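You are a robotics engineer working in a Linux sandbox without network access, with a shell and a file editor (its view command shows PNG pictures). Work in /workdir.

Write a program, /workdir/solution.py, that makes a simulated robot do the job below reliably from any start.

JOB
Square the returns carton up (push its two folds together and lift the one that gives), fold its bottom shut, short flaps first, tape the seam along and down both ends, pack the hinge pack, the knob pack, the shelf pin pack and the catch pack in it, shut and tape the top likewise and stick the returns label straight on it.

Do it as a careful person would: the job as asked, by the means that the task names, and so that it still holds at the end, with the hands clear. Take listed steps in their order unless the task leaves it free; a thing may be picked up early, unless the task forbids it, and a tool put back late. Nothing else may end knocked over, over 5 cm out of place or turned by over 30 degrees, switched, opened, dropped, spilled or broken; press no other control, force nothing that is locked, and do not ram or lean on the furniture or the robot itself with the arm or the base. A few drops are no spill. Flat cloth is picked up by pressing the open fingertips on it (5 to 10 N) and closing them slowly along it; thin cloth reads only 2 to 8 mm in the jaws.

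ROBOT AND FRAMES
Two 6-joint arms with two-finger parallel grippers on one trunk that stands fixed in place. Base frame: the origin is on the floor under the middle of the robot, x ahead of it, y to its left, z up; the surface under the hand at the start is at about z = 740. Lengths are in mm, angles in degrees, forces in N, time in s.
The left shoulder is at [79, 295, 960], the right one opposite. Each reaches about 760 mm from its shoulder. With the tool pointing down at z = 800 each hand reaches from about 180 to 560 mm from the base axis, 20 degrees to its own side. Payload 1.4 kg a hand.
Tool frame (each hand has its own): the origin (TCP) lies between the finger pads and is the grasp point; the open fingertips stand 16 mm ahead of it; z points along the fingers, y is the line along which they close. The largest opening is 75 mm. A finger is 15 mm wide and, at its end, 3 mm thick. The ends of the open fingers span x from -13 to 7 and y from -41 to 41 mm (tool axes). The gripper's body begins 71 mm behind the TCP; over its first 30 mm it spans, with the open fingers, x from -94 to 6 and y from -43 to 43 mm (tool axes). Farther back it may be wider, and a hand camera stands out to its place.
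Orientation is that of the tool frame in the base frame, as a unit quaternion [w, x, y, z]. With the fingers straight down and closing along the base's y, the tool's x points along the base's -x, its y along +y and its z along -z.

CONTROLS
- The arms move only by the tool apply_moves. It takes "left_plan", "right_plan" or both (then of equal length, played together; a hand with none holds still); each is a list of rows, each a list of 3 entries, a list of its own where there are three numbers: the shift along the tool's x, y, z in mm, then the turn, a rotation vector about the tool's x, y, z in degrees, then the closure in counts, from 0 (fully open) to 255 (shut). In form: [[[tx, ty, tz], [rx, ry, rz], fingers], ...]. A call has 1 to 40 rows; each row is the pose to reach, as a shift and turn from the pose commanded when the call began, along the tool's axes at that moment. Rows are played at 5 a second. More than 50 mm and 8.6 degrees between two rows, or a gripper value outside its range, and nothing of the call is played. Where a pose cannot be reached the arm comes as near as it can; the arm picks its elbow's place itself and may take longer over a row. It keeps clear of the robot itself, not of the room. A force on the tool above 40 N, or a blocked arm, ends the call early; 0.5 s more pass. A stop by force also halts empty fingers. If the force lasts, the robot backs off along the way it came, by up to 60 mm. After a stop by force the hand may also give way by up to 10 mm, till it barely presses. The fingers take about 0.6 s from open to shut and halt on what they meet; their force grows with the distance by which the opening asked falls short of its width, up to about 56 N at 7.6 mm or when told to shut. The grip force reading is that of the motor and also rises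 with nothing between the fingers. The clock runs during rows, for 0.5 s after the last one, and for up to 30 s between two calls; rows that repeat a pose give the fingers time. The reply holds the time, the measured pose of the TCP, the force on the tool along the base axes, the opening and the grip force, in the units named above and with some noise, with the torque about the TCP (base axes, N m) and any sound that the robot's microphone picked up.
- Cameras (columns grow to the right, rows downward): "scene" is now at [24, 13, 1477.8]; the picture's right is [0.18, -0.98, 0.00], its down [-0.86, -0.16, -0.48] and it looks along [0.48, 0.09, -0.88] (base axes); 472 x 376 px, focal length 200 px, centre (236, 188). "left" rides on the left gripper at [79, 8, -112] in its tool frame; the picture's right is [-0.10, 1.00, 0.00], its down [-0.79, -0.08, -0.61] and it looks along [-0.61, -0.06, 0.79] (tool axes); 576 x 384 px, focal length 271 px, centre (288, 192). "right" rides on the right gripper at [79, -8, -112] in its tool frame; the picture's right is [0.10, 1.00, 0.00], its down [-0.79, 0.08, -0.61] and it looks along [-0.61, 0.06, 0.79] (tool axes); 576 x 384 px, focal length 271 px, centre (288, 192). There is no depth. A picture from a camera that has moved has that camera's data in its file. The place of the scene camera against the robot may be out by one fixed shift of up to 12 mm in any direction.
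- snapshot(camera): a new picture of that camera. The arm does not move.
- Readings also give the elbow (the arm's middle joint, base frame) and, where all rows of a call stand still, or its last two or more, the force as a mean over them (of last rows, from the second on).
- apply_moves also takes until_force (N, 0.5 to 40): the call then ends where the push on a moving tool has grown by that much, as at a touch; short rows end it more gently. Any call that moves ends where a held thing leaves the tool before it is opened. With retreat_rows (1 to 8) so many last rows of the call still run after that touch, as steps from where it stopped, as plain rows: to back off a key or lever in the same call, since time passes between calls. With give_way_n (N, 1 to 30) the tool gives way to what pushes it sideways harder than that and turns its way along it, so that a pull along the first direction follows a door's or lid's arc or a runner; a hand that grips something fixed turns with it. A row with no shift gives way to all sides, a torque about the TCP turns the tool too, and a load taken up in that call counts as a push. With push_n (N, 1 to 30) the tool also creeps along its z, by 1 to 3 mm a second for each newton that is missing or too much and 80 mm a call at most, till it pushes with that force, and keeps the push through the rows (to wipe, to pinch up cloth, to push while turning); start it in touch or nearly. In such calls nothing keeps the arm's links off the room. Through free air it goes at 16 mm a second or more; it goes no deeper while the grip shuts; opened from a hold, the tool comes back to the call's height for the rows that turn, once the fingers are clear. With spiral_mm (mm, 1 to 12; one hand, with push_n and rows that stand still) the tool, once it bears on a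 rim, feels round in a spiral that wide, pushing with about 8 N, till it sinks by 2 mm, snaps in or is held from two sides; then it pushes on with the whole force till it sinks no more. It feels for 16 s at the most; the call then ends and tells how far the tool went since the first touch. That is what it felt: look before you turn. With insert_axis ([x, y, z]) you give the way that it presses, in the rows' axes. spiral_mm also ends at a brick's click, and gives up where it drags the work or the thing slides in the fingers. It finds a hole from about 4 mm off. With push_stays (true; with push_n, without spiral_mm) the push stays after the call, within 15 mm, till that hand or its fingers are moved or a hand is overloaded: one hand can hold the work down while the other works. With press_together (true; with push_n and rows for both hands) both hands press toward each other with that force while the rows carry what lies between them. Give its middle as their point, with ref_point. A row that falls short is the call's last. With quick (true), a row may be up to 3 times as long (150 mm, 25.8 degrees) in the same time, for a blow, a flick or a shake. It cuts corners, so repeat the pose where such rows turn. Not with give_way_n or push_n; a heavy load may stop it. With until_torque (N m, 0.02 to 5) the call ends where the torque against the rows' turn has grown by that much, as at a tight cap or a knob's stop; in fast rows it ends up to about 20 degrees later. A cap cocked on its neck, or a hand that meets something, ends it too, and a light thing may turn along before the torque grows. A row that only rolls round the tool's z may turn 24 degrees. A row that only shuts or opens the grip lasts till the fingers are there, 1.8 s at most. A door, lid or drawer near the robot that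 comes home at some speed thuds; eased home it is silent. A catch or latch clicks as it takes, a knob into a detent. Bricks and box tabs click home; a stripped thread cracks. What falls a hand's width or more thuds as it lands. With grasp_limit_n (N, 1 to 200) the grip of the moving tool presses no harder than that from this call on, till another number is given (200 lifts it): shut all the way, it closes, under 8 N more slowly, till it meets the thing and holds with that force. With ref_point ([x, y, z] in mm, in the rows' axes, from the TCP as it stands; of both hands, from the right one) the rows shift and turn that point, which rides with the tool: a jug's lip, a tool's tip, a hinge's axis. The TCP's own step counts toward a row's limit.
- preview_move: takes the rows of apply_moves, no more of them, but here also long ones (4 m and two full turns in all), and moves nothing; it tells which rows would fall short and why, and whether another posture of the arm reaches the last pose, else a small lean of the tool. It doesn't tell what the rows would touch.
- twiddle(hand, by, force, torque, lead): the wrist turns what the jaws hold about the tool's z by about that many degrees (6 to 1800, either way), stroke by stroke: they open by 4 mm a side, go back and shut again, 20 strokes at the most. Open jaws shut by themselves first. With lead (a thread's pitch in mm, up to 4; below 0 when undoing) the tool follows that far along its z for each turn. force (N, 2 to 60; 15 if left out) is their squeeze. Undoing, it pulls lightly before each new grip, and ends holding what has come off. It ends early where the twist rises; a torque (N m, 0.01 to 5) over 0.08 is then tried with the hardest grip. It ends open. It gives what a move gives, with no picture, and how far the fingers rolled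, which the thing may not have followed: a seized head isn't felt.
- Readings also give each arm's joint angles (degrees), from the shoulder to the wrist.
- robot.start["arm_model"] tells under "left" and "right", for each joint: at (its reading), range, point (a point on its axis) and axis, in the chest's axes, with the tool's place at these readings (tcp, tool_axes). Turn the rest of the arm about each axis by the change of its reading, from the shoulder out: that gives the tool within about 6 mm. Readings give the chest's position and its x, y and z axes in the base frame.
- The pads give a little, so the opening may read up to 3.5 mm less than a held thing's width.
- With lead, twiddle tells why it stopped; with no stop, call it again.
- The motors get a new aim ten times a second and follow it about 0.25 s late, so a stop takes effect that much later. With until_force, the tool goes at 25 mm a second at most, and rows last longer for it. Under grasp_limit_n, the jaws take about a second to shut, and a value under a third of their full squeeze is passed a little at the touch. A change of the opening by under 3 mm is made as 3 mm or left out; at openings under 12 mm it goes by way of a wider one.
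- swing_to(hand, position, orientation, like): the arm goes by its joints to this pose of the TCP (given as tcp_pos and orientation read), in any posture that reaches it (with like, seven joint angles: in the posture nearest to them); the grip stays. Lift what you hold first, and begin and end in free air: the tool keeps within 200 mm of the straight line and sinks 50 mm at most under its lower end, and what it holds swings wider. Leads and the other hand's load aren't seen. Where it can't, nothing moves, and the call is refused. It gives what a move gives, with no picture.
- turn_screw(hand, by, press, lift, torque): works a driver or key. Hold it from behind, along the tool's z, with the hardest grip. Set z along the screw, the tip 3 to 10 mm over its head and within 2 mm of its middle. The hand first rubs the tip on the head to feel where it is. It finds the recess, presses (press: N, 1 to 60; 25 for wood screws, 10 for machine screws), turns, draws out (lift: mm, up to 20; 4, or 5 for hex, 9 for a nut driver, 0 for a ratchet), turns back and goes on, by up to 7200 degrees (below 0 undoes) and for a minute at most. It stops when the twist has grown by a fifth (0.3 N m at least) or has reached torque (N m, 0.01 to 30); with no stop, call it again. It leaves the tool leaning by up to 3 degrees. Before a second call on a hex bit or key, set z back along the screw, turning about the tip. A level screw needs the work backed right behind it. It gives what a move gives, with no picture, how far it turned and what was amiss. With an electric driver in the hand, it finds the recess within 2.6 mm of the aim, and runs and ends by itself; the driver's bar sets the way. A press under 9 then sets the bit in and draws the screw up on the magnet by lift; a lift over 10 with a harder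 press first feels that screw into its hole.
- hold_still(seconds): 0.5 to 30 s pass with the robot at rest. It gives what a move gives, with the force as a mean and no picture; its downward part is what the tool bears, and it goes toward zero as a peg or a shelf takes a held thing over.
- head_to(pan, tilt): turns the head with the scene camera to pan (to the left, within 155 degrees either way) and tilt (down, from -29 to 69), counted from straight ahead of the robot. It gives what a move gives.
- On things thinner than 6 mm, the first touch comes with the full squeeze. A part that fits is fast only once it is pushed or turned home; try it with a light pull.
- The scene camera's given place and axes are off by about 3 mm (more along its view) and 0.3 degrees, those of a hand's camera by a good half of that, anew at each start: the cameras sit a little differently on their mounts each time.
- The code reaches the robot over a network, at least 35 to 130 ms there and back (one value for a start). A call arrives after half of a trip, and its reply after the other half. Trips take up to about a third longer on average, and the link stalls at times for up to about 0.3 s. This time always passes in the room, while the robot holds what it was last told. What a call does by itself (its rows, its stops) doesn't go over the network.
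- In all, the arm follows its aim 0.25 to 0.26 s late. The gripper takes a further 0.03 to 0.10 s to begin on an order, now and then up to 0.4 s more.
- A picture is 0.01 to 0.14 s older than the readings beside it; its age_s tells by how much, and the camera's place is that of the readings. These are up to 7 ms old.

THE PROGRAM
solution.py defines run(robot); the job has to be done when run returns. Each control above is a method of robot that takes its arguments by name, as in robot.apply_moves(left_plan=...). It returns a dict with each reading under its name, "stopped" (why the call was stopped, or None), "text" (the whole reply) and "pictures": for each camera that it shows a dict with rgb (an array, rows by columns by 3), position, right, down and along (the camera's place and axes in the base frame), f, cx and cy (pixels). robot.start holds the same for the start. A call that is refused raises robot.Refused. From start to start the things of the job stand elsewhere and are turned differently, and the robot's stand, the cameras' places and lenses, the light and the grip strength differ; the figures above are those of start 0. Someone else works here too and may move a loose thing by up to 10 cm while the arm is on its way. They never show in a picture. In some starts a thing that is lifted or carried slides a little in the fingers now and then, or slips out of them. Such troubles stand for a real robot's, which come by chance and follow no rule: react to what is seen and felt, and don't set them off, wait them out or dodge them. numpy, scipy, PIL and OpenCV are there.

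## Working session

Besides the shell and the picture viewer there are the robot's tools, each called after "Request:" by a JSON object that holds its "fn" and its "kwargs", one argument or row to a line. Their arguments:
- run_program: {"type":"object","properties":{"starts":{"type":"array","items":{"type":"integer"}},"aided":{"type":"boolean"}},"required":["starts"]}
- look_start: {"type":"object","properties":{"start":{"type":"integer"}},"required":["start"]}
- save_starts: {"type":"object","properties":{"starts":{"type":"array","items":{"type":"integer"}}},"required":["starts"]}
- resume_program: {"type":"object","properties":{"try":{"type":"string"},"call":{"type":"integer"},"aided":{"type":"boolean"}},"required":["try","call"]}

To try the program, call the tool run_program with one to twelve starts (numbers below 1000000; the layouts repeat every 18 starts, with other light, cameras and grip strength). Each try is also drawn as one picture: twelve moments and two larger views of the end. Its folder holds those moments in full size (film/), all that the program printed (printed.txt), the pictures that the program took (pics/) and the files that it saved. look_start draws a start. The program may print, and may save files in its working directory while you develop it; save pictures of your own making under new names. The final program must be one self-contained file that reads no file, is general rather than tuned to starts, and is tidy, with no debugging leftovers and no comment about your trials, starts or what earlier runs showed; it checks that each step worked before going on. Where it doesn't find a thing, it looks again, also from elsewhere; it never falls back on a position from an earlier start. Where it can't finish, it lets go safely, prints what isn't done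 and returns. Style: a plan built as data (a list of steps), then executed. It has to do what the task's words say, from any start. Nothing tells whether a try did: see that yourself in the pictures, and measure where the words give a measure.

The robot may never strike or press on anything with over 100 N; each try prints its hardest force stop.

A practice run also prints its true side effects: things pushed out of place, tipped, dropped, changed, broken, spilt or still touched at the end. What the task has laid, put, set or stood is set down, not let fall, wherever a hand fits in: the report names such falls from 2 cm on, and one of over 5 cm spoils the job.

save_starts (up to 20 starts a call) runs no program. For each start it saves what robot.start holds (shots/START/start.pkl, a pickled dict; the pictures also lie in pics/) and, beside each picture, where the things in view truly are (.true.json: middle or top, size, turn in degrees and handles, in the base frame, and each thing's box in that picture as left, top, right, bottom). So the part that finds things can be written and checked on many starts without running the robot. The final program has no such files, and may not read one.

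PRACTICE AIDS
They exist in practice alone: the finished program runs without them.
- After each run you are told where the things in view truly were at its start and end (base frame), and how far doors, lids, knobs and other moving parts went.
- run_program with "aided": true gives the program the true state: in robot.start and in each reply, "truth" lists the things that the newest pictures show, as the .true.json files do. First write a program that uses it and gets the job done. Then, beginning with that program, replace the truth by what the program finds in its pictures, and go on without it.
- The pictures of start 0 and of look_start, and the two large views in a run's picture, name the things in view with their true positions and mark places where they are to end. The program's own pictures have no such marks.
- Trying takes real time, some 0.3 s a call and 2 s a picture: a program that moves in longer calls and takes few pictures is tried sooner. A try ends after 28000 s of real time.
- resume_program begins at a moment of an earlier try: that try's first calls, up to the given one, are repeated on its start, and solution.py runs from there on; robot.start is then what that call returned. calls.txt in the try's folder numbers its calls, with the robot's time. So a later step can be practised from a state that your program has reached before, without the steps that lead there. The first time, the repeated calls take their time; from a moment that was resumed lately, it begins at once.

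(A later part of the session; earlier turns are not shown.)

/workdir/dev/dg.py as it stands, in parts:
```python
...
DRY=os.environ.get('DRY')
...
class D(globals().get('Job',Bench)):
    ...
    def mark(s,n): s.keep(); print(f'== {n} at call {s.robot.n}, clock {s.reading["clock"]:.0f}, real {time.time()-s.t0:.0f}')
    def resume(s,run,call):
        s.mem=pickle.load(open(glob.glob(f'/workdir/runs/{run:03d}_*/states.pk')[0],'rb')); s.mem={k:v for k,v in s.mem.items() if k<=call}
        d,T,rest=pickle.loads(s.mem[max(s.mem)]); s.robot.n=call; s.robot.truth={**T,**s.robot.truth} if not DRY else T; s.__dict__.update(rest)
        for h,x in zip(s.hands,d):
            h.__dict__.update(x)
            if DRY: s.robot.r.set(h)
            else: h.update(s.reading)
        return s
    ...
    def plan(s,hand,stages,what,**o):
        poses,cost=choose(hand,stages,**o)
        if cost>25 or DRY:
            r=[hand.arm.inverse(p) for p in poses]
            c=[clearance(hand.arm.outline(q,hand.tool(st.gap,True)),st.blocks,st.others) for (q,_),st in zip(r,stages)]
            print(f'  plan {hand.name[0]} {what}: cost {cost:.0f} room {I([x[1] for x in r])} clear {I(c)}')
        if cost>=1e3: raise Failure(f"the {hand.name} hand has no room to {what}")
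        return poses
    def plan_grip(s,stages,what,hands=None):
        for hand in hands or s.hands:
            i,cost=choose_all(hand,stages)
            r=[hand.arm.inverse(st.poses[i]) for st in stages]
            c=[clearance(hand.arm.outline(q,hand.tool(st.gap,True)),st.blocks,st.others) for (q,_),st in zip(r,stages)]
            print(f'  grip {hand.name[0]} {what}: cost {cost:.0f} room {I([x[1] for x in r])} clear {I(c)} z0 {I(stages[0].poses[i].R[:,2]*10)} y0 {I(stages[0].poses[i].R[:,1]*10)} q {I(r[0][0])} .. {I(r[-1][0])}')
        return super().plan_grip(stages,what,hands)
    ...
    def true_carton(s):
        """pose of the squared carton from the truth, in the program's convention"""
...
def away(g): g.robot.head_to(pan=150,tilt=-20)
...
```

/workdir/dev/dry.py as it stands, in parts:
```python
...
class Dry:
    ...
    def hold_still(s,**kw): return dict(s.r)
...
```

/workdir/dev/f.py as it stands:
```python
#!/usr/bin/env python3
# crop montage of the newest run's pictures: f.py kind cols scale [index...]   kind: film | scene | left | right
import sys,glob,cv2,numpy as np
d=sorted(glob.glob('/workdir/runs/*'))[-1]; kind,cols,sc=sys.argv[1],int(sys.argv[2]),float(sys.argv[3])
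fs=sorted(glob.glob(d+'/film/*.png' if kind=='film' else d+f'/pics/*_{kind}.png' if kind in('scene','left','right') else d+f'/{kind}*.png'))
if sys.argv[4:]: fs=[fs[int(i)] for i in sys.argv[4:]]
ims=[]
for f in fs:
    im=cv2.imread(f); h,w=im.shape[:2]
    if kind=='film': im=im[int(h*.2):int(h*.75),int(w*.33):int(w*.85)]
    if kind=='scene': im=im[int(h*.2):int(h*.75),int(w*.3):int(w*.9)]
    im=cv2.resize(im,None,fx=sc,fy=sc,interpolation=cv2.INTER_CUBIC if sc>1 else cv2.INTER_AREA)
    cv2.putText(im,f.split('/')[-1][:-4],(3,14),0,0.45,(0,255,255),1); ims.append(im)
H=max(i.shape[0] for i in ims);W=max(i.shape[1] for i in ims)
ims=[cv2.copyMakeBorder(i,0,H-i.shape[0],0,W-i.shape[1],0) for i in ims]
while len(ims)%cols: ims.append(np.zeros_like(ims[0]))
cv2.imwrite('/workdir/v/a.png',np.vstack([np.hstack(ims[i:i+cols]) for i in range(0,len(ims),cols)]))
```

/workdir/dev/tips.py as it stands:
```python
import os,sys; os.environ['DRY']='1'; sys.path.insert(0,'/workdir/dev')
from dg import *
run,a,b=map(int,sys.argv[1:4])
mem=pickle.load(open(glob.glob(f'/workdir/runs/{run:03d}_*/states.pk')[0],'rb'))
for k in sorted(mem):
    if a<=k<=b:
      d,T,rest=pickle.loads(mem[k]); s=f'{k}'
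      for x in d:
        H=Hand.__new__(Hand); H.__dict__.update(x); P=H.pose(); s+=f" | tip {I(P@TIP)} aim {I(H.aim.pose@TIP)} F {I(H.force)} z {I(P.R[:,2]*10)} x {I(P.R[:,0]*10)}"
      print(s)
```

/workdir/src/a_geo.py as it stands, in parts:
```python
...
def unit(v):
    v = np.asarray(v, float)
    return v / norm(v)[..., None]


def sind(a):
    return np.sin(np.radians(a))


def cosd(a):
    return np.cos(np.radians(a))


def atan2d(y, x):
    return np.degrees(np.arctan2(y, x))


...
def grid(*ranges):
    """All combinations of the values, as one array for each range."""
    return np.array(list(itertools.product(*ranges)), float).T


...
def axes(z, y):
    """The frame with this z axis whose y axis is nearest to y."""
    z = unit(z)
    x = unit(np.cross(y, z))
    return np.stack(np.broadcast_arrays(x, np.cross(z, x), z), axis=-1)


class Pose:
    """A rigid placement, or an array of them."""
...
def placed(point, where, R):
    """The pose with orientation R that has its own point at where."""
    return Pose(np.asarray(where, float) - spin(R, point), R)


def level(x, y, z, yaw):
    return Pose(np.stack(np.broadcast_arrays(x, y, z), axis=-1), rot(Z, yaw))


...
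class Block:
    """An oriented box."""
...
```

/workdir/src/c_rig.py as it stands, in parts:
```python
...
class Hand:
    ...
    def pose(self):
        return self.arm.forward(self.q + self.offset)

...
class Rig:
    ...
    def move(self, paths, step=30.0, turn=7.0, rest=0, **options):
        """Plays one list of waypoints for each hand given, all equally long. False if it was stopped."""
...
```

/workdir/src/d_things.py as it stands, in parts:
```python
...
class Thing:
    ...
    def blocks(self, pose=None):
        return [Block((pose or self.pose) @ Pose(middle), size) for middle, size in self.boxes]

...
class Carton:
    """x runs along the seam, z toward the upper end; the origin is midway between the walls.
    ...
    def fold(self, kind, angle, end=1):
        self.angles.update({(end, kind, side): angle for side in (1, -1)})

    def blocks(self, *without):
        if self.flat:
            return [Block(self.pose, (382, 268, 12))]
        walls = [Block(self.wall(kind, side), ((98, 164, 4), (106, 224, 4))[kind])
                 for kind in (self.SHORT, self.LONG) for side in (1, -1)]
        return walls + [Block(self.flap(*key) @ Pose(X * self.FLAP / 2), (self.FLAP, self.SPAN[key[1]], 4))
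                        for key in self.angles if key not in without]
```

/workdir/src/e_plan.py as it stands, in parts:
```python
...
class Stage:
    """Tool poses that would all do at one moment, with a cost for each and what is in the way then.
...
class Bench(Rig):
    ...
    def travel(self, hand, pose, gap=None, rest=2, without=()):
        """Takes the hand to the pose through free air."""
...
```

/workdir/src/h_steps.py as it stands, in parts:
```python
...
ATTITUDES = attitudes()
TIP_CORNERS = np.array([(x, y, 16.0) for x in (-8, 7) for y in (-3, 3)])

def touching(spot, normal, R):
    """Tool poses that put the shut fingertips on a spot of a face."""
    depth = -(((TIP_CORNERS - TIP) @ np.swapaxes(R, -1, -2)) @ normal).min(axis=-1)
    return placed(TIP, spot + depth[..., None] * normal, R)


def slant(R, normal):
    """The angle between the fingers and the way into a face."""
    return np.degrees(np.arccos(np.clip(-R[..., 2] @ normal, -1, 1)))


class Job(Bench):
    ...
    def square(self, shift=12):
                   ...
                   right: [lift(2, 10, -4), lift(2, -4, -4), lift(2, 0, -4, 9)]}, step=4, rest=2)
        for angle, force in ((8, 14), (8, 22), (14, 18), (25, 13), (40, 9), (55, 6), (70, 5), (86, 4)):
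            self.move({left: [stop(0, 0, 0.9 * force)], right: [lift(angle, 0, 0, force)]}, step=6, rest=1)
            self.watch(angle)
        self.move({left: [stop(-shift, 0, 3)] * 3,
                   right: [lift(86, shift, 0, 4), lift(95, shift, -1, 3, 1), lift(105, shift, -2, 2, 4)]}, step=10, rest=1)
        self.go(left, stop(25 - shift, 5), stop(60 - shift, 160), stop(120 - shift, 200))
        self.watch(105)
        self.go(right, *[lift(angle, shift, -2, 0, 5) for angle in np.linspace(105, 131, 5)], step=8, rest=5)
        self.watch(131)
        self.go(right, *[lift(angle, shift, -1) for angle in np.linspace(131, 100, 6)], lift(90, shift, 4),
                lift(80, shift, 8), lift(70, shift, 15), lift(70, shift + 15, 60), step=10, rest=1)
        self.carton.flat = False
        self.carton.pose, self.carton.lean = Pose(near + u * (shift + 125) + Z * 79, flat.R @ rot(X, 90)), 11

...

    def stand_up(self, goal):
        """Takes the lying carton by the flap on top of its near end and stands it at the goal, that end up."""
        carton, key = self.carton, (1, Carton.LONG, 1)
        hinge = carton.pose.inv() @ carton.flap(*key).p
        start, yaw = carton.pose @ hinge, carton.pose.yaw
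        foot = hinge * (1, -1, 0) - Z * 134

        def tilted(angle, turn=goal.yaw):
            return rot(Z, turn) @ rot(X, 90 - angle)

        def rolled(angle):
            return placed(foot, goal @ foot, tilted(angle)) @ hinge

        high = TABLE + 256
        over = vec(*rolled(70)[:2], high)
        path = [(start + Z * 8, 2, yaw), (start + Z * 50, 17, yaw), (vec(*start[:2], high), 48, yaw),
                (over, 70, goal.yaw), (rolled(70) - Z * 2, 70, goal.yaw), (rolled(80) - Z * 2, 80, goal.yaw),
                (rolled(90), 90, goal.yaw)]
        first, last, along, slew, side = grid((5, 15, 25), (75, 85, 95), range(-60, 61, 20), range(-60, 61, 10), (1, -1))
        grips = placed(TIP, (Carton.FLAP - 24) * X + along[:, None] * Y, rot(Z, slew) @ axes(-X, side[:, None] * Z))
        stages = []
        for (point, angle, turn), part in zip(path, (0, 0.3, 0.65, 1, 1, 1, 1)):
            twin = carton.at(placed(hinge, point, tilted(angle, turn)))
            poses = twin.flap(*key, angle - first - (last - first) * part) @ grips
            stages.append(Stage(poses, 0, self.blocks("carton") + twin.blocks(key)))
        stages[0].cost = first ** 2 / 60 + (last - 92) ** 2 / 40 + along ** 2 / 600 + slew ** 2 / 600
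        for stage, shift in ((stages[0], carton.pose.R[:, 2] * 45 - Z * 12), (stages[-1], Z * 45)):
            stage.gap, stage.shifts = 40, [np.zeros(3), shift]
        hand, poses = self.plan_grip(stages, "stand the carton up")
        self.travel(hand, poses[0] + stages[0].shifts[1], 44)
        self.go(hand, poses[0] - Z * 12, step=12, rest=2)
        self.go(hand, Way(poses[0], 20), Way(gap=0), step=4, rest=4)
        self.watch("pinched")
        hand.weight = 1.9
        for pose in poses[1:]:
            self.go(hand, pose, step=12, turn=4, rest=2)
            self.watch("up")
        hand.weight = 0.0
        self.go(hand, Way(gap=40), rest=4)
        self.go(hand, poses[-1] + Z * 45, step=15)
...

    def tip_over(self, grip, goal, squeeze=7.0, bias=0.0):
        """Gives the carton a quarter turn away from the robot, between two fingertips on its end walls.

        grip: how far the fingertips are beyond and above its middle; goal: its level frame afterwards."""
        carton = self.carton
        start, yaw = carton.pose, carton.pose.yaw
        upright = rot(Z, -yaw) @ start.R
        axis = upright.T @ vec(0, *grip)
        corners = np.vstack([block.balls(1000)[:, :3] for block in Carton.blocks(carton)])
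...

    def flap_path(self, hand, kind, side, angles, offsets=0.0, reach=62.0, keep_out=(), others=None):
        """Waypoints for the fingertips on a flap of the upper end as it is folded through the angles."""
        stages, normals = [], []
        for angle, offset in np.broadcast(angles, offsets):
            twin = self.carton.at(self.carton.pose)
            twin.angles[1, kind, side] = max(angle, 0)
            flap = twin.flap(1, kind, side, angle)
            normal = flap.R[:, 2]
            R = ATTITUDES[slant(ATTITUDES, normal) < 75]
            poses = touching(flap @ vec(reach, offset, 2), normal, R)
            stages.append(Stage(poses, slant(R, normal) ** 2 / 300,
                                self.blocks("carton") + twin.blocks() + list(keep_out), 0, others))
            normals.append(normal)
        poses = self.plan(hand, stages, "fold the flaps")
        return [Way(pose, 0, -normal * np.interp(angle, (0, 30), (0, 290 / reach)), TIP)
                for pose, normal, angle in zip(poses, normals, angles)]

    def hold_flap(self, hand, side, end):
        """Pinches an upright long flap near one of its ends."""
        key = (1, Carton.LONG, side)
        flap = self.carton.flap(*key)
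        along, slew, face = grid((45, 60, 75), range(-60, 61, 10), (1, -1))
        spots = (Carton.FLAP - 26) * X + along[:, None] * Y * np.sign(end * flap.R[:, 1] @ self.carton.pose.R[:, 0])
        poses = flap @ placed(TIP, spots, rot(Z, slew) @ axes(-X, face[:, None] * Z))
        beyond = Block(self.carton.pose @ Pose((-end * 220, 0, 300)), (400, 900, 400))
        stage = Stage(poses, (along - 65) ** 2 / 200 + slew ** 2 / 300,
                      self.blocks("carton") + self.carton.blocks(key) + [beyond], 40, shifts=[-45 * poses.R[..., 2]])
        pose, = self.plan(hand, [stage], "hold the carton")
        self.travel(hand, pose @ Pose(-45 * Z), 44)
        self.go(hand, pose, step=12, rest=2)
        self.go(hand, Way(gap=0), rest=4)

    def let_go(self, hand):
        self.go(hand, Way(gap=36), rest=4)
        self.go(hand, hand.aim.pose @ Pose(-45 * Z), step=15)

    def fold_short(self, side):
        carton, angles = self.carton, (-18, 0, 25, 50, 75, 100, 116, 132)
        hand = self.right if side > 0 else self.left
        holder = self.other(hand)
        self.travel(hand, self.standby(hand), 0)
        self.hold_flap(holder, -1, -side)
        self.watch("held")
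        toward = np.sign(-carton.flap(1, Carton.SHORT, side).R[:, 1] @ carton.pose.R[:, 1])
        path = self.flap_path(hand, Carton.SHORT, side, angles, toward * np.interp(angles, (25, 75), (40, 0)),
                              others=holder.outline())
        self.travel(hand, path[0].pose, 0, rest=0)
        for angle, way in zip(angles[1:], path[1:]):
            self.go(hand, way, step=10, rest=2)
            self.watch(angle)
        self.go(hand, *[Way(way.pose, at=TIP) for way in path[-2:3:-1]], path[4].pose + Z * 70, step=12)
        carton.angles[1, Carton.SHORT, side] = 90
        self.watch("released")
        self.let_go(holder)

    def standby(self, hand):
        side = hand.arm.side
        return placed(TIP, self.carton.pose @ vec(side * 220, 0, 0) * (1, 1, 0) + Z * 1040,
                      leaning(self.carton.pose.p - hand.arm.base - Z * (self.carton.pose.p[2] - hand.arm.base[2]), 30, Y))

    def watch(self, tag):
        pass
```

```bash
cd /workdir; python3 - <<'E'
s=open('src/h_steps.py').read()
i=s.index('    def flap_path(')
j=s.index('    def hold_flap(')
s=s[:i]+'''    def flap_path(self, hand, kind, side, angles, wedge=0, reach=62.0):
        """Waypoints for the shut fingers as they fold a flap of the upper end through the angles.

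        Up to the wedge angle their slanted backs bear down on its edge; then their tips press on its face."""
        carton, stages, forces = self.carton, [], []
        wall = carton.wall(kind, side)
        inward, along = -wall.R[:, 2], wall.R[:, 1]
        beyond = Block(wall @ Pose((300, 0, -(114, 84)[kind] - 195)), (400, 900, 400))
        for angle in angles:
            twin = carton.at(carton.pose)
            twin.fold(kind, max(angle, 0))
            flap = twin.flap(1, kind, side, angle)
            if angle < wedge:
                ramp = ATTITUDES @ RAMP
                slope = atan2d(ramp[:, 2], ramp @ inward)
                good = (slope > 12) & (slope < 32) & (ramp @ inward > 0.6)
                R, ramp, slope = ATTITUDES[good], ramp[good], slope[good, None]
                normal = Z * cosd(slope) - inward * sind(slope)
                edge = carton.flap(1, kind, side, 0) @ vec(Carton.FLAP, 0, 0) + inward * angle * 1.5
                edge = flap @ vec(Carton.FLAP, 0, 0) if angle >= 0 else edge
                lift = 9 * np.abs((R[..., 1] * normal).sum(-1, keepdims=True)) + 1
                poses = placed(RAMP_POINT, edge + normal * lift, R)
                cost = (slope[:, 0] - 22) ** 2 / 20 + 20 * (ramp @ along) ** 2 + 20 * R[:, 2, 1] ** 2
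                forces.append((inward * 1.6 - Z * 3.5) * (angle > 0))
            else:
                normal = flap.R[:, 2]
                R = ATTITUDES[slant(ATTITUDES, normal) < 75]
                poses, cost = touching(flap @ vec(reach, 0, 2), normal, R), slant(R, normal) ** 2 / 300
                forces.append(-normal * np.interp(angle, (0, 30), (0, 290 / reach)))
            stages.append(Stage(poses, cost, self.blocks("carton") + twin.blocks() + [beyond]))
        poses = self.plan(hand, stages, "fold the flaps")
        return [Way(pose, 0, force, TIP) for pose, force in zip(poses, forces)]

    def fold_short(self):
        carton, angles = self.carton, (-20, 0, 15, 30, 45, 62, 80, 100, 116, 132)
        paths = {hand: self.flap_path(hand, Carton.SHORT, side, angles, wedge=50)
                 for hand, side in ((self.left, -1), (self.right, 1))}
        for hand, path in paths.items():
            self.travel(hand, path[0].pose, 0, rest=0)
        for k in range(1, len(angles)):
            self.move({hand: path[k:k + 1] for hand, path in paths.items()}, step=10, rest=1)
            self.watch(angles[k])
        self.move({hand: [Way(way.pose, at=TIP) for way in path[-2:5:-1]] for hand, path in paths.items()}, step=10)
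        self.move({hand: [path[5].pose + Z * 30] for hand, path in paths.items()}, step=15)
        carton.fold(Carton.SHORT, 90)

'''+s[j:]
i=s.index('    def fold_short(self, side)'); j=s.index('    def standby(')
s=s[:i]+s[j:]
s=s.replace("TIP_CORNERS =","RAMP, RAMP_POINT = unit((1, 0, 1)), vec(-31, 0, -6)\nTIP_CORNERS =")
open('src/h_steps.py','w').write(s)
E
cat > solution.py <<'E'
import sys; sys.path.insert(0,'/workdir/dev')
from dg import *
def run(robot):
    g=D(robot,5).resume(47,58)
    g.carton.pose=g.true_carton() if not DRY else level(377,-129,874,-74); g.carton.lean=15
    g.fold_short(); g.watch('rel'); g.mark('short')
    away(g)
E
./dr
```

```text
  plan l fold the flaps: cost 50 room 15 22 17 13 10 15 27 54 39 57 clear 25 9 9 9 4 16 14 15 10 5
  plan r fold the flaps: cost 60 room 28 18 21 28 28 36 36 40 37 39 clear 25 11 11 10 10 16 16 14 5 2
== short at call 72, clock 30, real 3
```

Request:
{"fn": "resume_program", "kwargs": {
  "try": "047_start5",
  "call": 58,
  "aided": true
}}

```text
start 5: the program ran to its end; ended at 131 s after 26 calls; force stops 0; side effects: none; picture: runs/050_start5/film.png
truly, at the start (base frame, mm): returns carton middle [393.0, -97.0, 742.0], turned -90.0 degrees; hinge pack middle [292.0, 218.0, 760.0], turned 31.0 degrees; returns carton inside top [346.0, -97.0, 823.0], turned -90.0 degrees; knob pack middle [344.0, 339.0, 759.0], turned 170.0 degrees; shelf pin pack middle [500.0, 291.0, 755.0], turned 85.0 degrees; catch pack middle [422.0, 123.0, 757.0], turned 173.0 degrees; returns label middle [558.0, 144.0, 815.0], turned -94.0 degrees; returns carton left bottom flap middle [304.0, -67.0, 748.0], turned to 0.0 degrees (shut 90.0, open 0.0); returns carton front bottom flap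 middle [300.0, -97.0, 742.0], turned to 0.0 degrees (shut 90.0, open 0.0); returns carton left wall middle [394.0, -67.0, 748.0], turned to 2.0 degrees (shut 90.0, open 0.0); returns carton back bottom flap middle [299.0, -257.0, 751.0], turned to 0.0 degrees (shut 90.0, open 0.0); returns carton back wall middle [393.0, -257.0, 751.0], turned to 178.0 degrees (shut 90.0, open 0.0); returns carton left top flap middle [483.0, -67.0, 748.0], turned to 0.0 degrees (shut 90.0, open 0.0); returns carton front top flap middle [487.0, -97.0, 742.0], turned to 0.0 degrees (shut 90.0, open 0.0); returns carton back top flap middle [487.0, -257.0, 751.0], turned to 0.0 degrees (shut 90.0, open 0.0); label feeder middle [583.0, 142.0, 777.0], turned -94.0 degrees
truly, at the end (base frame, mm): returns carton middle [297.0, -88.0, 874.0], turned -81.0 degrees; returns carton inside top [378.0, -76.0, 921.0], turned -81.0 degrees; returns carton front bottom flap middle [296.0, -88.0, 968.0], turned to -1.4 degrees (shut 90.0, open 0.0); returns carton right bottom flap middle [391.0, -154.0, 942.0], turned to 62.7 degrees (shut 90.0, open 0.0); returns carton left bottom flap middle [365.0, 2.0, 951.0], turned to 46.1 degrees (shut 90.0, open 0.0); returns carton right wall middle [395.0, -190.0, 874.0], turned to 87.5 degrees (shut 90.0, open 0.0); returns carton back bottom flap middle [460.0, -71.0, 968.0], turned to -1.4 degrees (shut 90.0, open 0.0); returns carton back wall middle [459.0, -71.0, 874.0], turned to 92.5 degrees (shut 90.0, open 0.0); returns carton right top flap middle [394.0, -190.0, 784.0], turned to 0.0 degrees (shut 90.0, open 0.0); returns carton front top flap middle [297.0, -88.0, 780.0], turned to 0.0 degrees (shut 90.0, open 0.0); returns carton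 left top flap middle [362.0, 30.0, 784.0], turned to 1.2 degrees (shut 90.0, open 0.0); returns carton back top flap middle [459.0, -71.0, 780.0], turned to 0.9 degrees (shut 90.0, open 0.0); carton leaflet middle [745.0, -219.0, 873.0], turned -85.0 degrees
truly, parts that move: returns carton left bottom flap turns from 90 (shut) to 0 (open) degrees: 0 at the start, 0 to 88.1 on the way, 46.1 at the end; returns carton front bottom flap turns from 90 (shut) to 0 (open) degrees: 0 at the start, -9.5 to 0.3 on the way, -1.4 at the end; returns carton left wall turns from 90 (shut) to 0 (open) degrees: 2 at the start, 2 to 88.4 on the way, 87.5 at the end; returns carton back bottom flap turns from 90 (shut) to 0 (open) degrees: 0 at the start, -12.5 to 0 on the way, -1.4 at the end; returns carton back wall turns from 90 (shut) to 0 (open) degrees: 178 at the start, 91.6 to 178 on the way, 92.5 at the end; returns carton left top flap turns from 90 (shut) to 0 (open) degrees: 0 at the start, 0 to 1.3 on the way, 1.2 at the end; returns carton front top flap turns from 90 (shut) to 0 (open) degrees: 0 at the start, -7.5 to 0.8 on the way, 0 at the end; returns carton back top flap turns from 90 (shut) to 0 (open) degrees: 0 at the start, 0 to 12.8 on the way, 0.9 at the end
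```

```bash
cd /workdir; ./lg; python3 dev/f.py scene 4 0.9
```

```text
/workdir/runs/050_start5
  plan l fold the flaps: cost 59 room 15 22 17 13 10 15 27 25 24 25 clear 25 9 9 9 5 16 15 16 8 2
  plan r fold the flaps: cost 60 room 28 18 21 28 28 36 36 40 37 39 clear 25 11 11 10 10 16 16 14 5 2
   ## 64 0 mid 377 -129 874 yaw -74 z 0 0 100 dz 0 lw 75.0 F -4 0 -1 | 1 -1 1 
   ## 66 15 mid 377 -127 874 yaw -74 z 0 0 100 dz 0 lw 74.6 F 1 2 4 | -2 0 1 lb=7 rb=7
   ## 68 30 mid 376 -128 874 yaw -74 z 0 0 100 dz 0 lw 74.6 F -4 5 5 | 3 -4 7 bb=-4 lb=21 rb=23
   ## 70 45 mid 377 -127 874 yaw -74 z 0 0 100 dz 0 lw 74.6 F -3 4 6 | 0 -2 8 bb=-8 Fb=-9 lb=36 rb=36
   ## 72 62 mid 384 -126 874 yaw -75 z 0 0 100 dz 0 lw 75.5 F -2 -6 15 | 1 6 15 bb=-7 Fb=-7 lb=33 rb=34
   ## 74 80 mid 393 -125 873 yaw -76 z 0 0 100 dz 0 lw 78.1 F -0 -6 14 | -2 6 15 bb=-10 bt=11 Fb=-10 Ft=-8 lb=46 rb=48
   ## 76 100 mid 395 -130 872 yaw -76 z 1 0 100 dz -1 lw 81.6 F 1 -7 13 | -4 9 17 bb=-12 bt=12 Fb=-8 Ft=-8 lb=53 rb=63
   ## 78 116 mid 397 -135 873 yaw -77 z 1 0 100 dz -1 lw 86.6 F 2 -12 10 | -5 12 12 bb=-6 bt=13 Ft=-6 lb=64 rb=78
   ## 80 132 mid 385 -101 874 yaw -79 z 0 0 100 dz 0 lw 87.6 F 1 -14 4 | -1 6 20 lb=88 rb=114
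   ## 83 rel mid 378 -79 874 yaw -82 z 0 0 100 dz 0 lw 87.5 F -0 0 -2 | 2 -1 0 lb=46 rb=63
== short at call 83, clock 128, real 37
```

View /workdir/v/a.png

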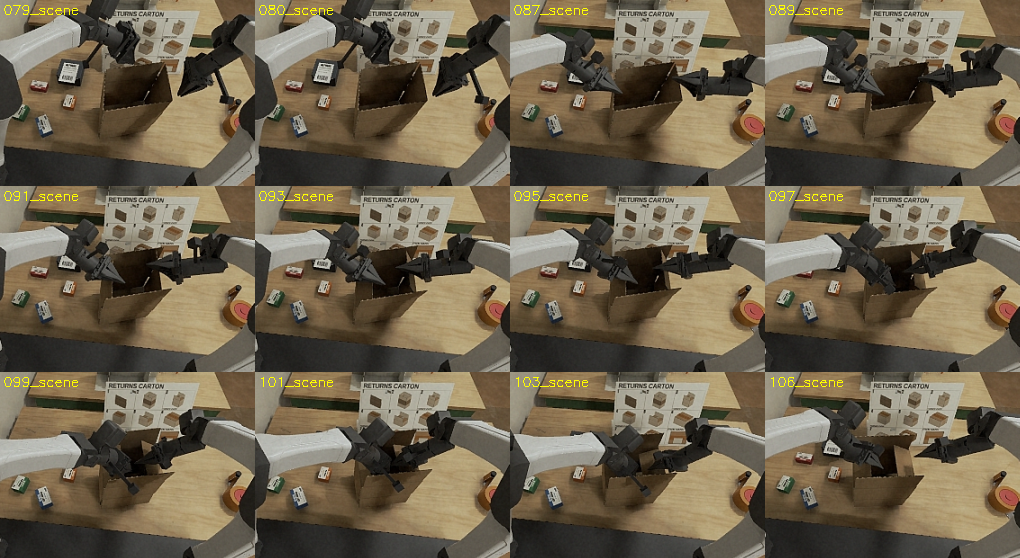

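```bash
cd /workdir; python3 - <<'E'
s=open('src/h_steps.py').read()
s=s.replace("angles = self.carton, (-20, 0, 15, 30, 45, 62, 80, 100, 116, 132)","angles = self.carton, (-20, 0, 20, 40, 42, 60, 80, 100, 116, 135)")
s=s.replace("side, angles, wedge=50)","side, angles, wedge=41, reach=58)")
s=s.replace("            twin.fold(kind, max(angle, 0))\n            flap = twin.flap(1, kind, side, angle)\n            if angle < wedge:","            twin.fold(kind, max(angle, 0))\n            twin.lean *= np.interp(angle, (40, 80), (1, 0.2))\n            flap = twin.flap(1, kind, side, angle)\n            if angle < wedge:")
open('src/h_steps.py','w').write(s)
E
./dr
```

```text
  plan l fold the flaps: cost 42 room 15 22 15 10 32 47 47 49 53 56 clear 25 9 9 7 16 16 16 12 14 6
  plan r fold the flaps: cost 47 room 28 18 23 28 32 35 36 33 29 32 clear 25 11 11 11 16 16 16 16 7 4
== short at call 72, clock 28, real 4
```

Request:
{"fn": "resume_program", "kwargs": {
  "try": "047_start5",
  "call": 58,
  "aided": true
}}

```text
start 5: the program ran to its end; ended at 133 s after 26 calls; force stops 0; side effects: none; picture: runs/051_start5/film.png
truly, at the start (base frame, mm): returns carton middle [393.0, -97.0, 742.0], turned -90.0 degrees; hinge pack middle [292.0, 218.0, 760.0], turned 31.0 degrees; returns carton inside top [346.0, -97.0, 823.0], turned -90.0 degrees; knob pack middle [344.0, 339.0, 759.0], turned 170.0 degrees; shelf pin pack middle [500.0, 291.0, 755.0], turned 85.0 degrees; catch pack middle [422.0, 123.0, 757.0], turned 173.0 degrees; returns label middle [558.0, 144.0, 815.0], turned -94.0 degrees; returns carton left bottom flap middle [304.0, -67.0, 748.0], turned to 0.0 degrees (shut 90.0, open 0.0); returns carton front bottom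 flap middle [300.0, -97.0, 742.0], turned to 0.0 degrees (shut 90.0, open 0.0); returns carton left wall middle [394.0, -67.0, 748.0], turned to 2.0 degrees (shut 90.0, open 0.0); returns carton back bottom flap middle [299.0, -257.0, 751.0], turned to 0.0 degrees (shut 90.0, open 0.0); returns carton back wall middle [393.0, -257.0, 751.0], turned to 178.0 degrees (shut 90.0, open 0.0); returns carton left top flap middle [483.0, -67.0, 748.0], turned to 0.0 degrees (shut 90.0, open 0.0); returns carton front top flap middle [487.0, -97.0, 742.0], turned to 0.0 degrees (shut 90.0, open 0.0); returns carton back top flap middle [487.0, -257.0, 751.0], turned to 0.0 degrees (shut 90.0, open 0.0); label feeder middle [583.0, 142.0, 777.0], turned -94.0 degrees
truly, at the end (base frame, mm): returns carton middle [310.0, -134.0, 874.0], turned -97.0 degrees; returns carton inside top [392.0, -144.0, 921.0], turned -97.0 degrees; returns carton right bottom flap middle [382.0, -232.0, 952.0], turned to 45.2 degrees (shut 90.0, open 0.0); returns carton left bottom flap middle [405.0, -42.0, 964.0], turned to 4.9 degrees (shut 90.0, open 0.0); returns carton front bottom flap middle [309.0, -133.0, 967.0], turned to -2.4 degrees (shut 90.0, open 0.0); returns carton back bottom flap middle [472.0, -165.0, 968.0], turned to -1.5 degrees (shut 90.0, open 0.0); returns carton right wall middle [376.0, -260.0, 874.0], turned to 86.1 degrees (shut 90.0, open 0.0); returns carton left wall middle [405.0, -38.0, 874.0], turned to 86.1 degrees (shut 90.0, open 0.0); returns carton back wall middle [471.0, -165.0, 874.0], turned to 93.9 degrees (shut 90.0, open 0.0); returns carton left top flap middle [406.0, -37.0, 784.0], turned to -1.4 degrees (shut 90.0, open 0.0); returns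 carton back top flap middle [467.0, -165.0, 780.0], turned to 5.6 degrees (shut 90.0, open 0.0); label feeder middle [583.0, 142.0, 777.0], turned -94.0 degrees; carton leaflet middle [745.0, -219.0, 873.0], turned -85.0 degrees
truly, parts that move: returns carton left bottom flap turns from 90 (shut) to 0 (open) degrees: 0 at the start, -3.6 to 39.6 on the way, 4.9 at the end; returns carton front bottom flap turns from 90 (shut) to 0 (open) degrees: 0 at the start, -13.2 to 0.3 on the way, -2.4 at the end; returns carton left wall turns from 90 (shut) to 0 (open) degrees: 2 at the start, 2 to 87.5 on the way, 86.1 at the end; returns carton back bottom flap turns from 90 (shut) to 0 (open) degrees: 0 at the start, -8.7 to 0 on the way, -1.5 at the end; returns carton back wall turns from 90 (shut) to 0 (open) degrees: 178 at the start, 92.5 to 178 on the way, 93.9 at the end; returns carton left top flap turns from 90 (shut) to 0 (open) degrees: 0 at the start, -2.4 to 1.3 on the way, -1.4 at the end; returns carton front top flap turns from 90 (shut) to 0 (open) degrees: 0 at the start, -20 to 0.9 on the way, -6.3 at the end; returns carton back top flap turns from 90 (shut) to 0 (open) degrees: 0 at the start, 0 to 18.9 on the way, 5.6 at the end
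```

```bash
cd /workdir; ./lg; python3 dev/tips.py 51 68 83 | cut -c1-170
```

```text
/workdir/runs/051_start5
  plan l fold the flaps: cost 42 room 15 22 16 11 33 47 47 49 53 56 clear 25 9 9 8 16 16 16 12 14 6
  plan r fold the flaps: cost 46 room 28 18 23 28 32 35 36 33 29 32 clear 25 11 11 11 16 16 16 16 7 4
   ## 64 0 mid 377 -129 874 yaw -74 z 0 0 100 dz 0 lw 75.0 F -4 0 -1 | -2 2 0 
   ## 66 20 mid 376 -124 874 yaw -74 z 0 0 100 dz 0 lw 74.7 F -3 4 4 | -3 -1 2 lb=10 rb=11
   ## 68 40 mid 376 -124 874 yaw -74 z 0 0 100 dz 0 lw 74.7 F -3 4 6 | 2 -4 8 bb=-7 Fb=-6 lb=30 rb=31
   ## 70 42 mid 384 -122 873 yaw -75 z 0 0 100 dz 0 lw 75.4 F -2 -4 14 | 4 4 19 lb=18 rb=15
   ## 72 60 mid 391 -122 874 yaw -79 z 0 0 100 dz 0 lw 80.0 F 0 -4 8 | -1 5 16 Ft=-4 lb=30 rb=31
   ## 74 80 mid 400 -121 873 yaw -80 z 0 0 100 dz 0 lw 81.9 F -4 -2 13 | 0 8 14 bb=-5 bt=11 Ft=-8 lb=24 rb=45
   ## 76 100 mid 411 -120 872 yaw -83 z 0 0 100 dz 0 lw 84.1 F -2 -5 17 | -2 12 14 bb=-6 bt=15 Fb=-9 Ft=-13 lb=35 rb=59
   ## 78 116 mid 416 -120 870 yaw -83 z 0 0 100 dz 0 lw 84.7 F 0 -9 21 | -2 14 14 bb=-9 bt=19 Fb=-11 Ft=-18 lb=40 rb=70
   ## 80 135 mid 415 -135 871 yaw -89 z -1 0 100 dz 0 lw 87.5 F -0 -12 26 | -3 19 11 bt=15 Fb=-13 Ft=-20 lb=17 rb=85
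   ## 83 rel mid 390 -148 874 yaw -97 z 0 0 100 dz 0 lw 86.1 F 1 -1 0 | -0 -1 -1 lb=5 rb=45
== short at call 83, clock 130, real 41
69 | tip 337 -78 1000 aim 349 -57 968 F -2 -4 14 z -1 -7 -7 x -7 -4 6 | tip 408 -183 1007 aim 406 -200 968 F 4 4 19 z 2 9 -5 x -3 5 8
71 | tip 354 -86 965 aim 353 -68 956 F 0 -4 8 z 3 -4 -8 x -9 -3 -2 | tip 400 -163 991 aim 402 -188 955 F -1 5 16 z 2 8 -6 x -5 6 6
73 | tip 358 -97 953 aim 360 -76 938 F -4 -2 13 z 3 -5 -8 x -9 1 -4 | tip 399 -150 968 aim 395 -182 937 F 0 8 14 z 2 6 -7 x -7 6 3
75 | tip 368 -111 943 aim 360 -78 920 F -2 -5 17 z 4 -5 -8 x -8 3 -6 | tip 404 -141 947 aim 395 -180 918 F -2 12 14 z 1 5 -8 x -8 6 3
77 | tip 376 -115 938 aim 360 -75 905 F 0 -9 21 z 4 -5 -8 x -7 3 -6 | tip 407 -138 929 aim 395 -183 903 F -2 14 14 z 1 4 -9 x -7 6 2
79 | tip 380 -125 934 aim 358 -68 889 F -0 -12 26 z 4 -6 -7 x -6 4 -7 | tip 399 -147 909 aim 397 -191 888 F -3 19 11 z 1 4 -9 x -7 7 2
81 | tip 367 -84 940 aim 360 -76 938 F 1 -2 -1 z 4 -4 -8 x -9 2 -5 | tip 390 -177 936 aim 395 -182 937 F 2 1 1 z 1 5 -9 x -7 7 3
82 | tip 356 -67 985 aim 353 -68 986 F 1 -1 0 z 3 -4 -9 x -9 -3 -2 | tip 403 -190 978 aim 402 -188 985 F -0 -1 -1 z 2 6 -8 x -6 7 4
83 | tip 356 -67 985 aim 353 -68 986 F 1 -1 0 z 3 -4 -9 x -9 -3 -2 | tip 403 -190 978 aim 402 -188 985 F -0 -1 -1 z 2 6 -8 x -6 7 4
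```

```bash
cd /workdir; python3 - <<'E'
s=open('src/h_steps.py').read()
s=s.replace("""        self.go(right, *[lift(angle, shift, -2, 0, 5) for angle in np.linspace(105, 131, 5)], step=8, rest=5)
        self.watch(131)
        self.go(right, *[lift(angle, shift, -1) for angle in np.linspace(131, 100, 6)], lift(90, shift, 4),""",
"""        self.go(right, *[lift(angle, shift, -2, 0, 5) for angle in np.linspace(105, 141, 7)], step=8, rest=10)
        self.watch(141)
        self.go(right, *[lift(angle, shift, -1) for angle in np.linspace(141, 100, 8)], lift(90, shift, 4),""")
s=s.replace("flat.R @ rot(X, 90)), 11","flat.R @ rot(X, 90)), 0").replace("near + u * (shift + 125)","near + u * (shift + 112)")
i=s.index('    def stand_up('); j=s.index('    def tip_over(')
s=s[:i]+'''    def stand_up(self, goal):
        """Takes the lying carton by the flap on top of its near end and stands it at the goal, that end up."""
        carton, key = self.carton, (1, Carton.LONG, 1)
        hinge = carton.pose.inv() @ carton.flap(*key).p
        start, end, yaw = carton.pose @ hinge, goal @ hinge, carton.pose.yaw
        path = [(start + Z * 8, 2, yaw), (start + Z * 50, 17, yaw), (vec(*start[:2], TABLE + 250), 45, yaw),
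                (end + Z * 62, 72, goal.yaw), (end + Z * 28, 90, goal.yaw), (end, 90, goal.yaw)]
        first, along, slew, side = grid((5, 15, 25), range(-60, 61, 20), range(-60, 61, 10), (1, -1))
        grips = placed(TIP, (Carton.FLAP - 24) * X + along[:, None] * Y, rot(Z, slew) @ axes(-X, side[:, None] * Z))
        stages = []
        for (point, angle, turn), part, bend in zip(path, (1, 0.7, 0.4, 0, 0, 0), (0, 0, 3, 6, 6, 2)):
            twin = carton.at(placed(hinge, point, rot(Z, turn) @ rot(X, 90 - angle)))
            poses = twin.flap(*key, -first * part - bend) @ grips
            stages.append(Stage(poses, 0, self.blocks("carton") + twin.blocks(key)))
        stages[0].cost = first ** 2 / 60 + along ** 2 / 300 + slew ** 2 / 600
        for stage in stages[0], stages[-1]:
            stage.gap, stage.shifts = 40, [np.zeros(3), -45 * stage.poses.R[..., 2]]
        hand, poses = self.plan_grip(stages, "stand the carton up")
        self.travel(hand, poses[0] @ Pose(-45 * Z) - Z * 12, 44)
        self.go(hand, poses[0] - Z * 12, step=12, rest=2)
        self.go(hand, Way(poses[0], 20), Way(gap=0), step=4, rest=4)
        self.watch("pinched")
        hand.weight = 1.9
        self.go(hand, *poses[1:-1], step=14, turn=5, rest=3)
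        self.watch("up")
        hand.weight = 0.0
        self.go(hand, poses[-1], step=5, rest=3)
        self.watch("down")
        self.let_go(hand)
        carton.pose = goal

'''+s[j:]
open('src/h_steps.py','w').write(s)
E
cat > solution.py <<'E'
import sys; sys.path.insert(0,'/workdir/dev')
from dg import *
def run(robot):
    g=D(robot,5).resume(40,10)
    g.carton.__dict__.setdefault('lean',0.0); c=Carton(g.carton.pose); c.flat=True; g.things['carton']=c
    g.square(); g.watch('sq'); g.mark('squared')
    g.carton.pose=g.true_carton()
    g.stand_up(level(385,-125,874,-72)); g.watch('rel'); g.mark('stood')
    away(g)
E
./dr
```

```text
== squared at call 26, clock 48, real 1
  grip l stand the carton up: cost 11 room 18 34 57 53 46 55 clear 16 33 32 30 30 27 z0 5 -9 -1 y0 3 0 10 q 69 21 148 -70 98 -74 .. 36 28 84 14 59 -18
  grip r stand the carton up: cost 1170 room -5 9 4 12 -17 2 clear 34 30 29 27 27 25 z0 7 6 -2 y0 3 0 10 q 40 1 180 -77 89 101 .. 15 45 54 86 50 86Traceback (most recent call last):
  File "/workdir/./dr", line 24, in <module>
    os.chdir(tempfile.mkdtemp()); solution.run(Dry(int(sys.argv[1]) if len(sys.argv)>1 else 5))
                                  ~~~~~~~~~~~~^^^^^^^^^^^^^^^^^^^^^^^^^^^^^^^^^^^^^^^^^^^^^^^^^
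  File "/workdir/solution.py", line 8, in run
    g.stand_up(level(385,-125,874,-72)); g.watch('rel'); g.mark('stood')
    ~~~~~~~~~~^^^^^^^^^^^^^^^^^^^^^^^^^
  File "/workdir/src/h_steps.py", line 123, in stand_up
    self.travel(hand, poses[0] @ Pose(-45 * Z) - Z * 12, 44)
    ~~~~~~~~~~~^^^^^^^^^^^^^^^^^^^^^^^^^^^^^^^^^^^^^^^^^^^^^
  File "/workdir/src/e_plan.py", line 154, in travel
    raise Failure(f"no free way for the {hand.name} hand")
a_geo.Failure: no free way for the left hand
```

Request:
{"fn": "resume_program", "kwargs": {
  "try": "040_start5",
  "call": 10,
  "aided": true
}}

```text
start 5: the program crashed; ended at 70 s after 28 calls; force stops 0; side effects: none; picture: runs/052_start5/film.png
truly, at the start (base frame, mm): returns carton middle [393.0, -97.0, 742.0], turned -90.0 degrees; hinge pack middle [292.0, 218.0, 760.0], turned 31.0 degrees; returns carton inside top [346.0, -97.0, 823.0], turned -90.0 degrees; knob pack middle [344.0, 339.0, 759.0], turned 170.0 degrees; shelf pin pack middle [500.0, 291.0, 755.0], turned 85.0 degrees; catch pack middle [422.0, 123.0, 757.0], turned 173.0 degrees; returns label middle [558.0, 144.0, 815.0], turned -94.0 degrees; returns carton left bottom flap middle [304.0, -67.0, 748.0], turned to 0.0 degrees (shut 90.0, open 0.0); returns carton front bottom flap middle [300.0, -97.0, 742.0], turned to 0.0 degrees (shut 90.0, open 0.0); returns carton left wall middle [394.0, -67.0, 748.0], turned to 2.0 degrees (shut 90.0, open 0.0); returns carton back bottom flap middle [299.0, -257.0, 751.0], turned to 0.0 degrees (shut 90.0, open 0.0); returns carton back wall middle [393.0, -257.0, 751.0], turned to 178.0 degrees (shut 90.0, open 0.0); returns carton left top flap middle [483.0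, -67.0, 748.0], turned to 0.0 degrees (shut 90.0, open 0.0); returns carton front top flap middle [487.0, -97.0, 742.0], turned to 0.0 degrees (shut 90.0, open 0.0); returns carton back top flap middle [487.0, -257.0, 751.0], turned to 0.0 degrees (shut 90.0, open 0.0); label feeder middle [583.0, 142.0, 777.0], turned -94.0 degrees
truly, at the end (base frame, mm): returns carton middle [392.0, -108.0, 742.0], turned -91.0 degrees; hinge pack middle [292.0, 218.0, 760.0], turned 31.0 degrees; returns carton inside top [345.0, -107.0, 823.0], turned -91.0 degrees; knob pack middle [344.0, 339.0, 759.0], turned 170.0 degrees; shelf pin pack middle [500.0, 291.0, 755.0], turned 85.0 degrees; catch pack middle [422.0, 123.0, 757.0], turned 173.0 degrees; returns label middle [558.0, 144.0, 815.0], turned -94.0 degrees; returns carton right wall middle [390.0, -222.0, 824.0], turned to 88.4 degrees (shut 90.0, open 0.0); returns carton right bottom flap middle [300.0, -221.0, 823.0], turned to -0.0 degrees (shut 90.0, open 0.0); returns carton right top flap middle [480.0, -223.0, 823.0], turned to -0.0 degrees (shut 90.0, open 0.0); returns carton left wall middle [394.0, 2.0, 824.0], turned to 88.4 degrees (shut 90.0, open 0.0); returns carton back wall middle [392.0, -112.0, 905.0], turned to 91.6 degrees (shut 90.0, open 0.0); returns carton left bottom flap middle [304.0, 3.0, 824.0], turned to 0.0 degrees (shut 90.0, open 0.0); returns carton back bottom flap middle [298.0, -111.0, 905.0], turned to 0.0 degrees (shut 90.0, open 0.0); returns carton left top flap middle [484.0, -1.0, 824.0], turned to 1.3 degrees (shut 90.0, open 0.0); returns carton back top flap middle [486.0, -114.0, 905.0], turned to 0.0 degrees (shut 90.0, open 0.0)
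truly, parts that move: returns carton left bottom flap turns from 90 (shut) to 0 (open) degrees: 0 at the start, 0 to 0 on the way, 0 at the end; returns carton front bottom flap turns from 90 (shut) to 0 (open) degrees: 0 at the start, 0 to 0.3 on the way, 0.3 at the end; returns carton left wall turns from 90 (shut) to 0 (open) degrees: 2 at the start, 2 to 135 on the way, 88.4 at the end; returns carton back bottom flap turns from 90 (shut) to 0 (open) degrees: 0 at the start, 0 to 0 on the way, 0 at the end; returns carton back wall turns from 90 (shut) to 0 (open) degrees: 178 at the start, 45 to 178 on the way, 91.6 at the end; returns carton left top flap turns from 90 (shut) to 0 (open) degrees: 0 at the start, 0 to 2.5 on the way, 1.3 at the end; returns carton front top flap turns from 90 (shut) to 0 (open) degrees: 0 at the start, 0 to 0 on the way, 0 at the end; returns carton back top flap turns from 90 (shut) to 0 (open) degrees: 0 at the start, 0 to 0 on the way, 0 at the end
Traceback (most recent call last):
  File "solution.py", line 8, in run
    g.stand_up(level(385,-125,874,-72)); g.watch('rel'); g.mark('stood')
    ~~~~~~~~~~^^^^^^^^^^^^^^^^^^^^^^^^^
  File "/workdir/src/h_steps.py", line 123, in stand_up
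    self.travel(hand, poses[0] @ Pose(-45 * Z) - Z * 12, 44)
    ~~~~~~~~~~~^^^^^^^^^^^^^^^^^^^^^^^^^^^^^^^^^^^^^^^^^^^^^
  File "/workdir/src/e_plan.py", line 154, in travel
    raise Failure(f"no free way for the {hand.name} hand")
a_geo.Failure: no free way for the left hand
```

```bash
cd /workdir; ./lg
```

```text
/workdir/runs/052_start5
   ## 16 8 mid 394 -171 754 yaw -89 z -100 -1 0 dz -3 lw 6.3 F -1 10 1 | 1 -11 -2 
   ## 18 8 mid 394 -170 755 yaw -89 z -100 -1 0 dz -4 lw 6.9 F 2 16 2 | -3 -15 0 
   ## 20 14 mid 394 -169 761 yaw -89 z -100 -2 0 dz -3 lw 12.0 F 2 12 2 | 0 -14 -0 
   ## 22 25 mid 395 -163 777 yaw -89 z -100 -2 0 dz -3 lw 24.0 F -2 10 1 | 3 -13 2 
   ## 24 40 mid 394 -150 796 yaw -89 z -100 -1 0 dz -3 lw 40.9 F -2 7 1 | 1 -9 4 
   ## 26 55 mid 394 -135 810 yaw -89 z -100 -1 0 dz -2 lw 55.7 F 1 3 1 | 1 -5 2 
   ## 28 70 mid 393 -116 820 yaw -89 z -100 -1 0 dz -2 lw 71.1 F -3 6 1 | 3 -4 2 
   ## 30 86 mid 393 -95 825 yaw -90 z -100 0 0 dz -2 lw 87.7 F -3 4 1 | 0 -3 1 
   ## 33 105 mid 392 -86 820 yaw -91 z -100 2 0 dz 1 lw 106.6 F -0 0 -1 | -2 -1 4 
   ## 35 141 mid 392 -52 800 yaw -91 z -100 2 0 dz 2 lw 135.0 F 0 -0 -1 | 2 -10 28 
   ## 37 sq mid 392 -109 824 yaw -91 z -100 1 0 dz 0 lw 88.4 F 0 0 -0 | -1 0 -1 
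== squared at call 37, clock 70, real 60
  grip l stand the carton up: cost 10 room 18 34 57 52 45 54 clear 17 33 32 29 29 27 z0 5 -9 -1 y0 3 -0 10 q 69 21 148 -70 98 -74 .. 36 29 83 14 59 -18
  grip r stand the carton up: cost 1178 room -5 9 3 12 -18 1 clear 34 30 29 27 27 25 z0 7 6 -2 y0 3 -0 10 q 40 -1 180 -76 90 101 .. 14 45 53 87 50 85
```

```bash
cd /workdir; python3 - <<'E'
s=open('src/h_steps.py').read()
s=s.replace("np.linspace(105, 141, 7)","np.linspace(105, 136, 6)").replace("np.linspace(141, 100, 8)","np.linspace(136, 100, 7)").replace("watch(141)","watch(136)")
s=s.replace("""        for stage in stages[0], stages[-1]:
            stage.gap, stage.shifts = 40, [np.zeros(3), -45 * stage.poses.R[..., 2]]
""","""        before = carton.pose.R[:, 2] * 45 - Z * 12
        for stage, shift in ((stages[0], before), (stages[-1], -45 * stages[-1].poses.R[..., 2])):
            stage.gap, stage.shifts = 40, [np.zeros(3), shift]
""").replace("self.travel(hand, poses[0] @ Pose(-45 * Z) - Z * 12, 44)","self.travel(hand, poses[0] + before, 44)")
i=s.index('    def fold_short('); j=s.index('    def hold_flap(')
s=s[:i]+'''    def stroke(self, kind, angles, back, **options):
        """Both hands push a pair of flaps through the angles, come back to one of them, and lift off."""
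        paths = {hand: self.flap_path(hand, kind, side, angles, **options)
                 for hand, side in ((self.left, -1), (self.right, 1))}
        for hand, path in paths.items():
            self.travel(hand, path[0].pose, 0, rest=0)
        for k in range(1, len(angles)):
            self.move({hand: path[k:k + 1] for hand, path in paths.items()}, step=10, rest=1)
            self.watch(angles[k])
        self.robot.hold_still(seconds=3); self.watch("held")
        k = angles.index(back)
        self.move({hand: [Way(way.pose, at=TIP) for way in path[:k - 1:-1]] + [path[k].pose + Z * 25]
                   for hand, path in paths.items()}, step=10)
        self.watch("off")

    def fold_short(self):
        self.stroke(Carton.SHORT, (-20, 0, 20, 40, 60, 80), 40, wedge=90)
        self.carton.fold(Carton.SHORT, 35)
        self.mark("wedge")
        self.stroke(Carton.SHORT, (10, 40, 60, 80, 100, 118, 136), 80, reach=56)
        self.carton.fold(Carton.SHORT, 88)

'''+s[j:]
s=s.replace("            twin.lean *= np.interp(angle, (40, 80), (1, 0.2))\n","")
open('src/h_steps.py','w').write(s)
E
cat > solution.py <<'E'
import sys; sys.path.insert(0,'/workdir/dev')
from dg import *
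def run(robot):
    g=D(robot,5).resume(52,37)
    g.carton.pose=g.true_carton()
    g.stand_up(level(385,-125,874,-72)); g.watch('rel'); g.mark('stood')
    g.carton.pose=g.true_carton()
    g.fold_short(); g.mark('short')
    away(g)
E
./dr
```

```text
  grip l stand the carton up: cost 17 room 31 38 61 52 45 54 clear 40 37 35 29 29 27 z0 4 -9 -2 y0 5 0 9 q 68 13 144 -54 95 -65 .. 36 29 83 14 59 -18
  grip r stand the carton up: cost 1185 room 1 9 4 12 -18 1 clear 37 36 32 27 27 25 z0 7 6 -3 y0 5 0 9 q 36 -20 174 -43 83 106 .. 14 45 53 87 50 85
== stood at call 44, clock 21, real 2
  plan l fold the flaps: cost 1184 room 13 13 13 13 12 7 clear 29 12 11 10 -2 -8Traceback (most recent call last):
  File "/workdir/./dr", line 24, in <module>
    os.chdir(tempfile.mkdtemp()); solution.run(Dry(int(sys.argv[1]) if len(sys.argv)>1 else 5))
                                  ~~~~~~~~~~~~^^^^^^^^^^^^^^^^^^^^^^^^^^^^^^^^^^^^^^^^^^^^^^^^^
  File "/workdir/solution.py", line 8, in run
    g.fold_short(); g.mark('short')
    ~~~~~~~~~~~~^^
  File "/workdir/src/h_steps.py", line 239, in fold_short
    self.stroke(Carton.SHORT, (-20, 0, 20, 40, 60, 80), 40, wedge=90)
    ~~~~~~~~~~~^^^^^^^^^^^^^^^^^^^^^^^^^^^^^^^^^^^^^^^^^^^^^^^^^^^^^^
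  File "/workdir/src/h_steps.py", line 225, in stroke
    paths = {hand: self.flap_path(hand, kind, side, angles, **options)
                   ~~~~~~~~~~~~~~^^^^^^^^^^^^^^^^^^^^^^^^^^^^^^^^^^^^^
  File "/workdir/src/h_steps.py", line 220, in flap_path
    poses = self.plan(hand, stages, "fold the flaps")
  File "/workdir/dev/dg.py", line 62, in plan
    if cost>=1e3: raise Failure(f"the {hand.name} hand has no room to {what}")
                  ^^^^^^^^^^^^^^^^^^^^^^^^^^^^^^^^^^^^^^^^^^^^^^^^^^^^^^^^^^^^
a_geo.Failure: the left hand has no room to fold the flaps
```

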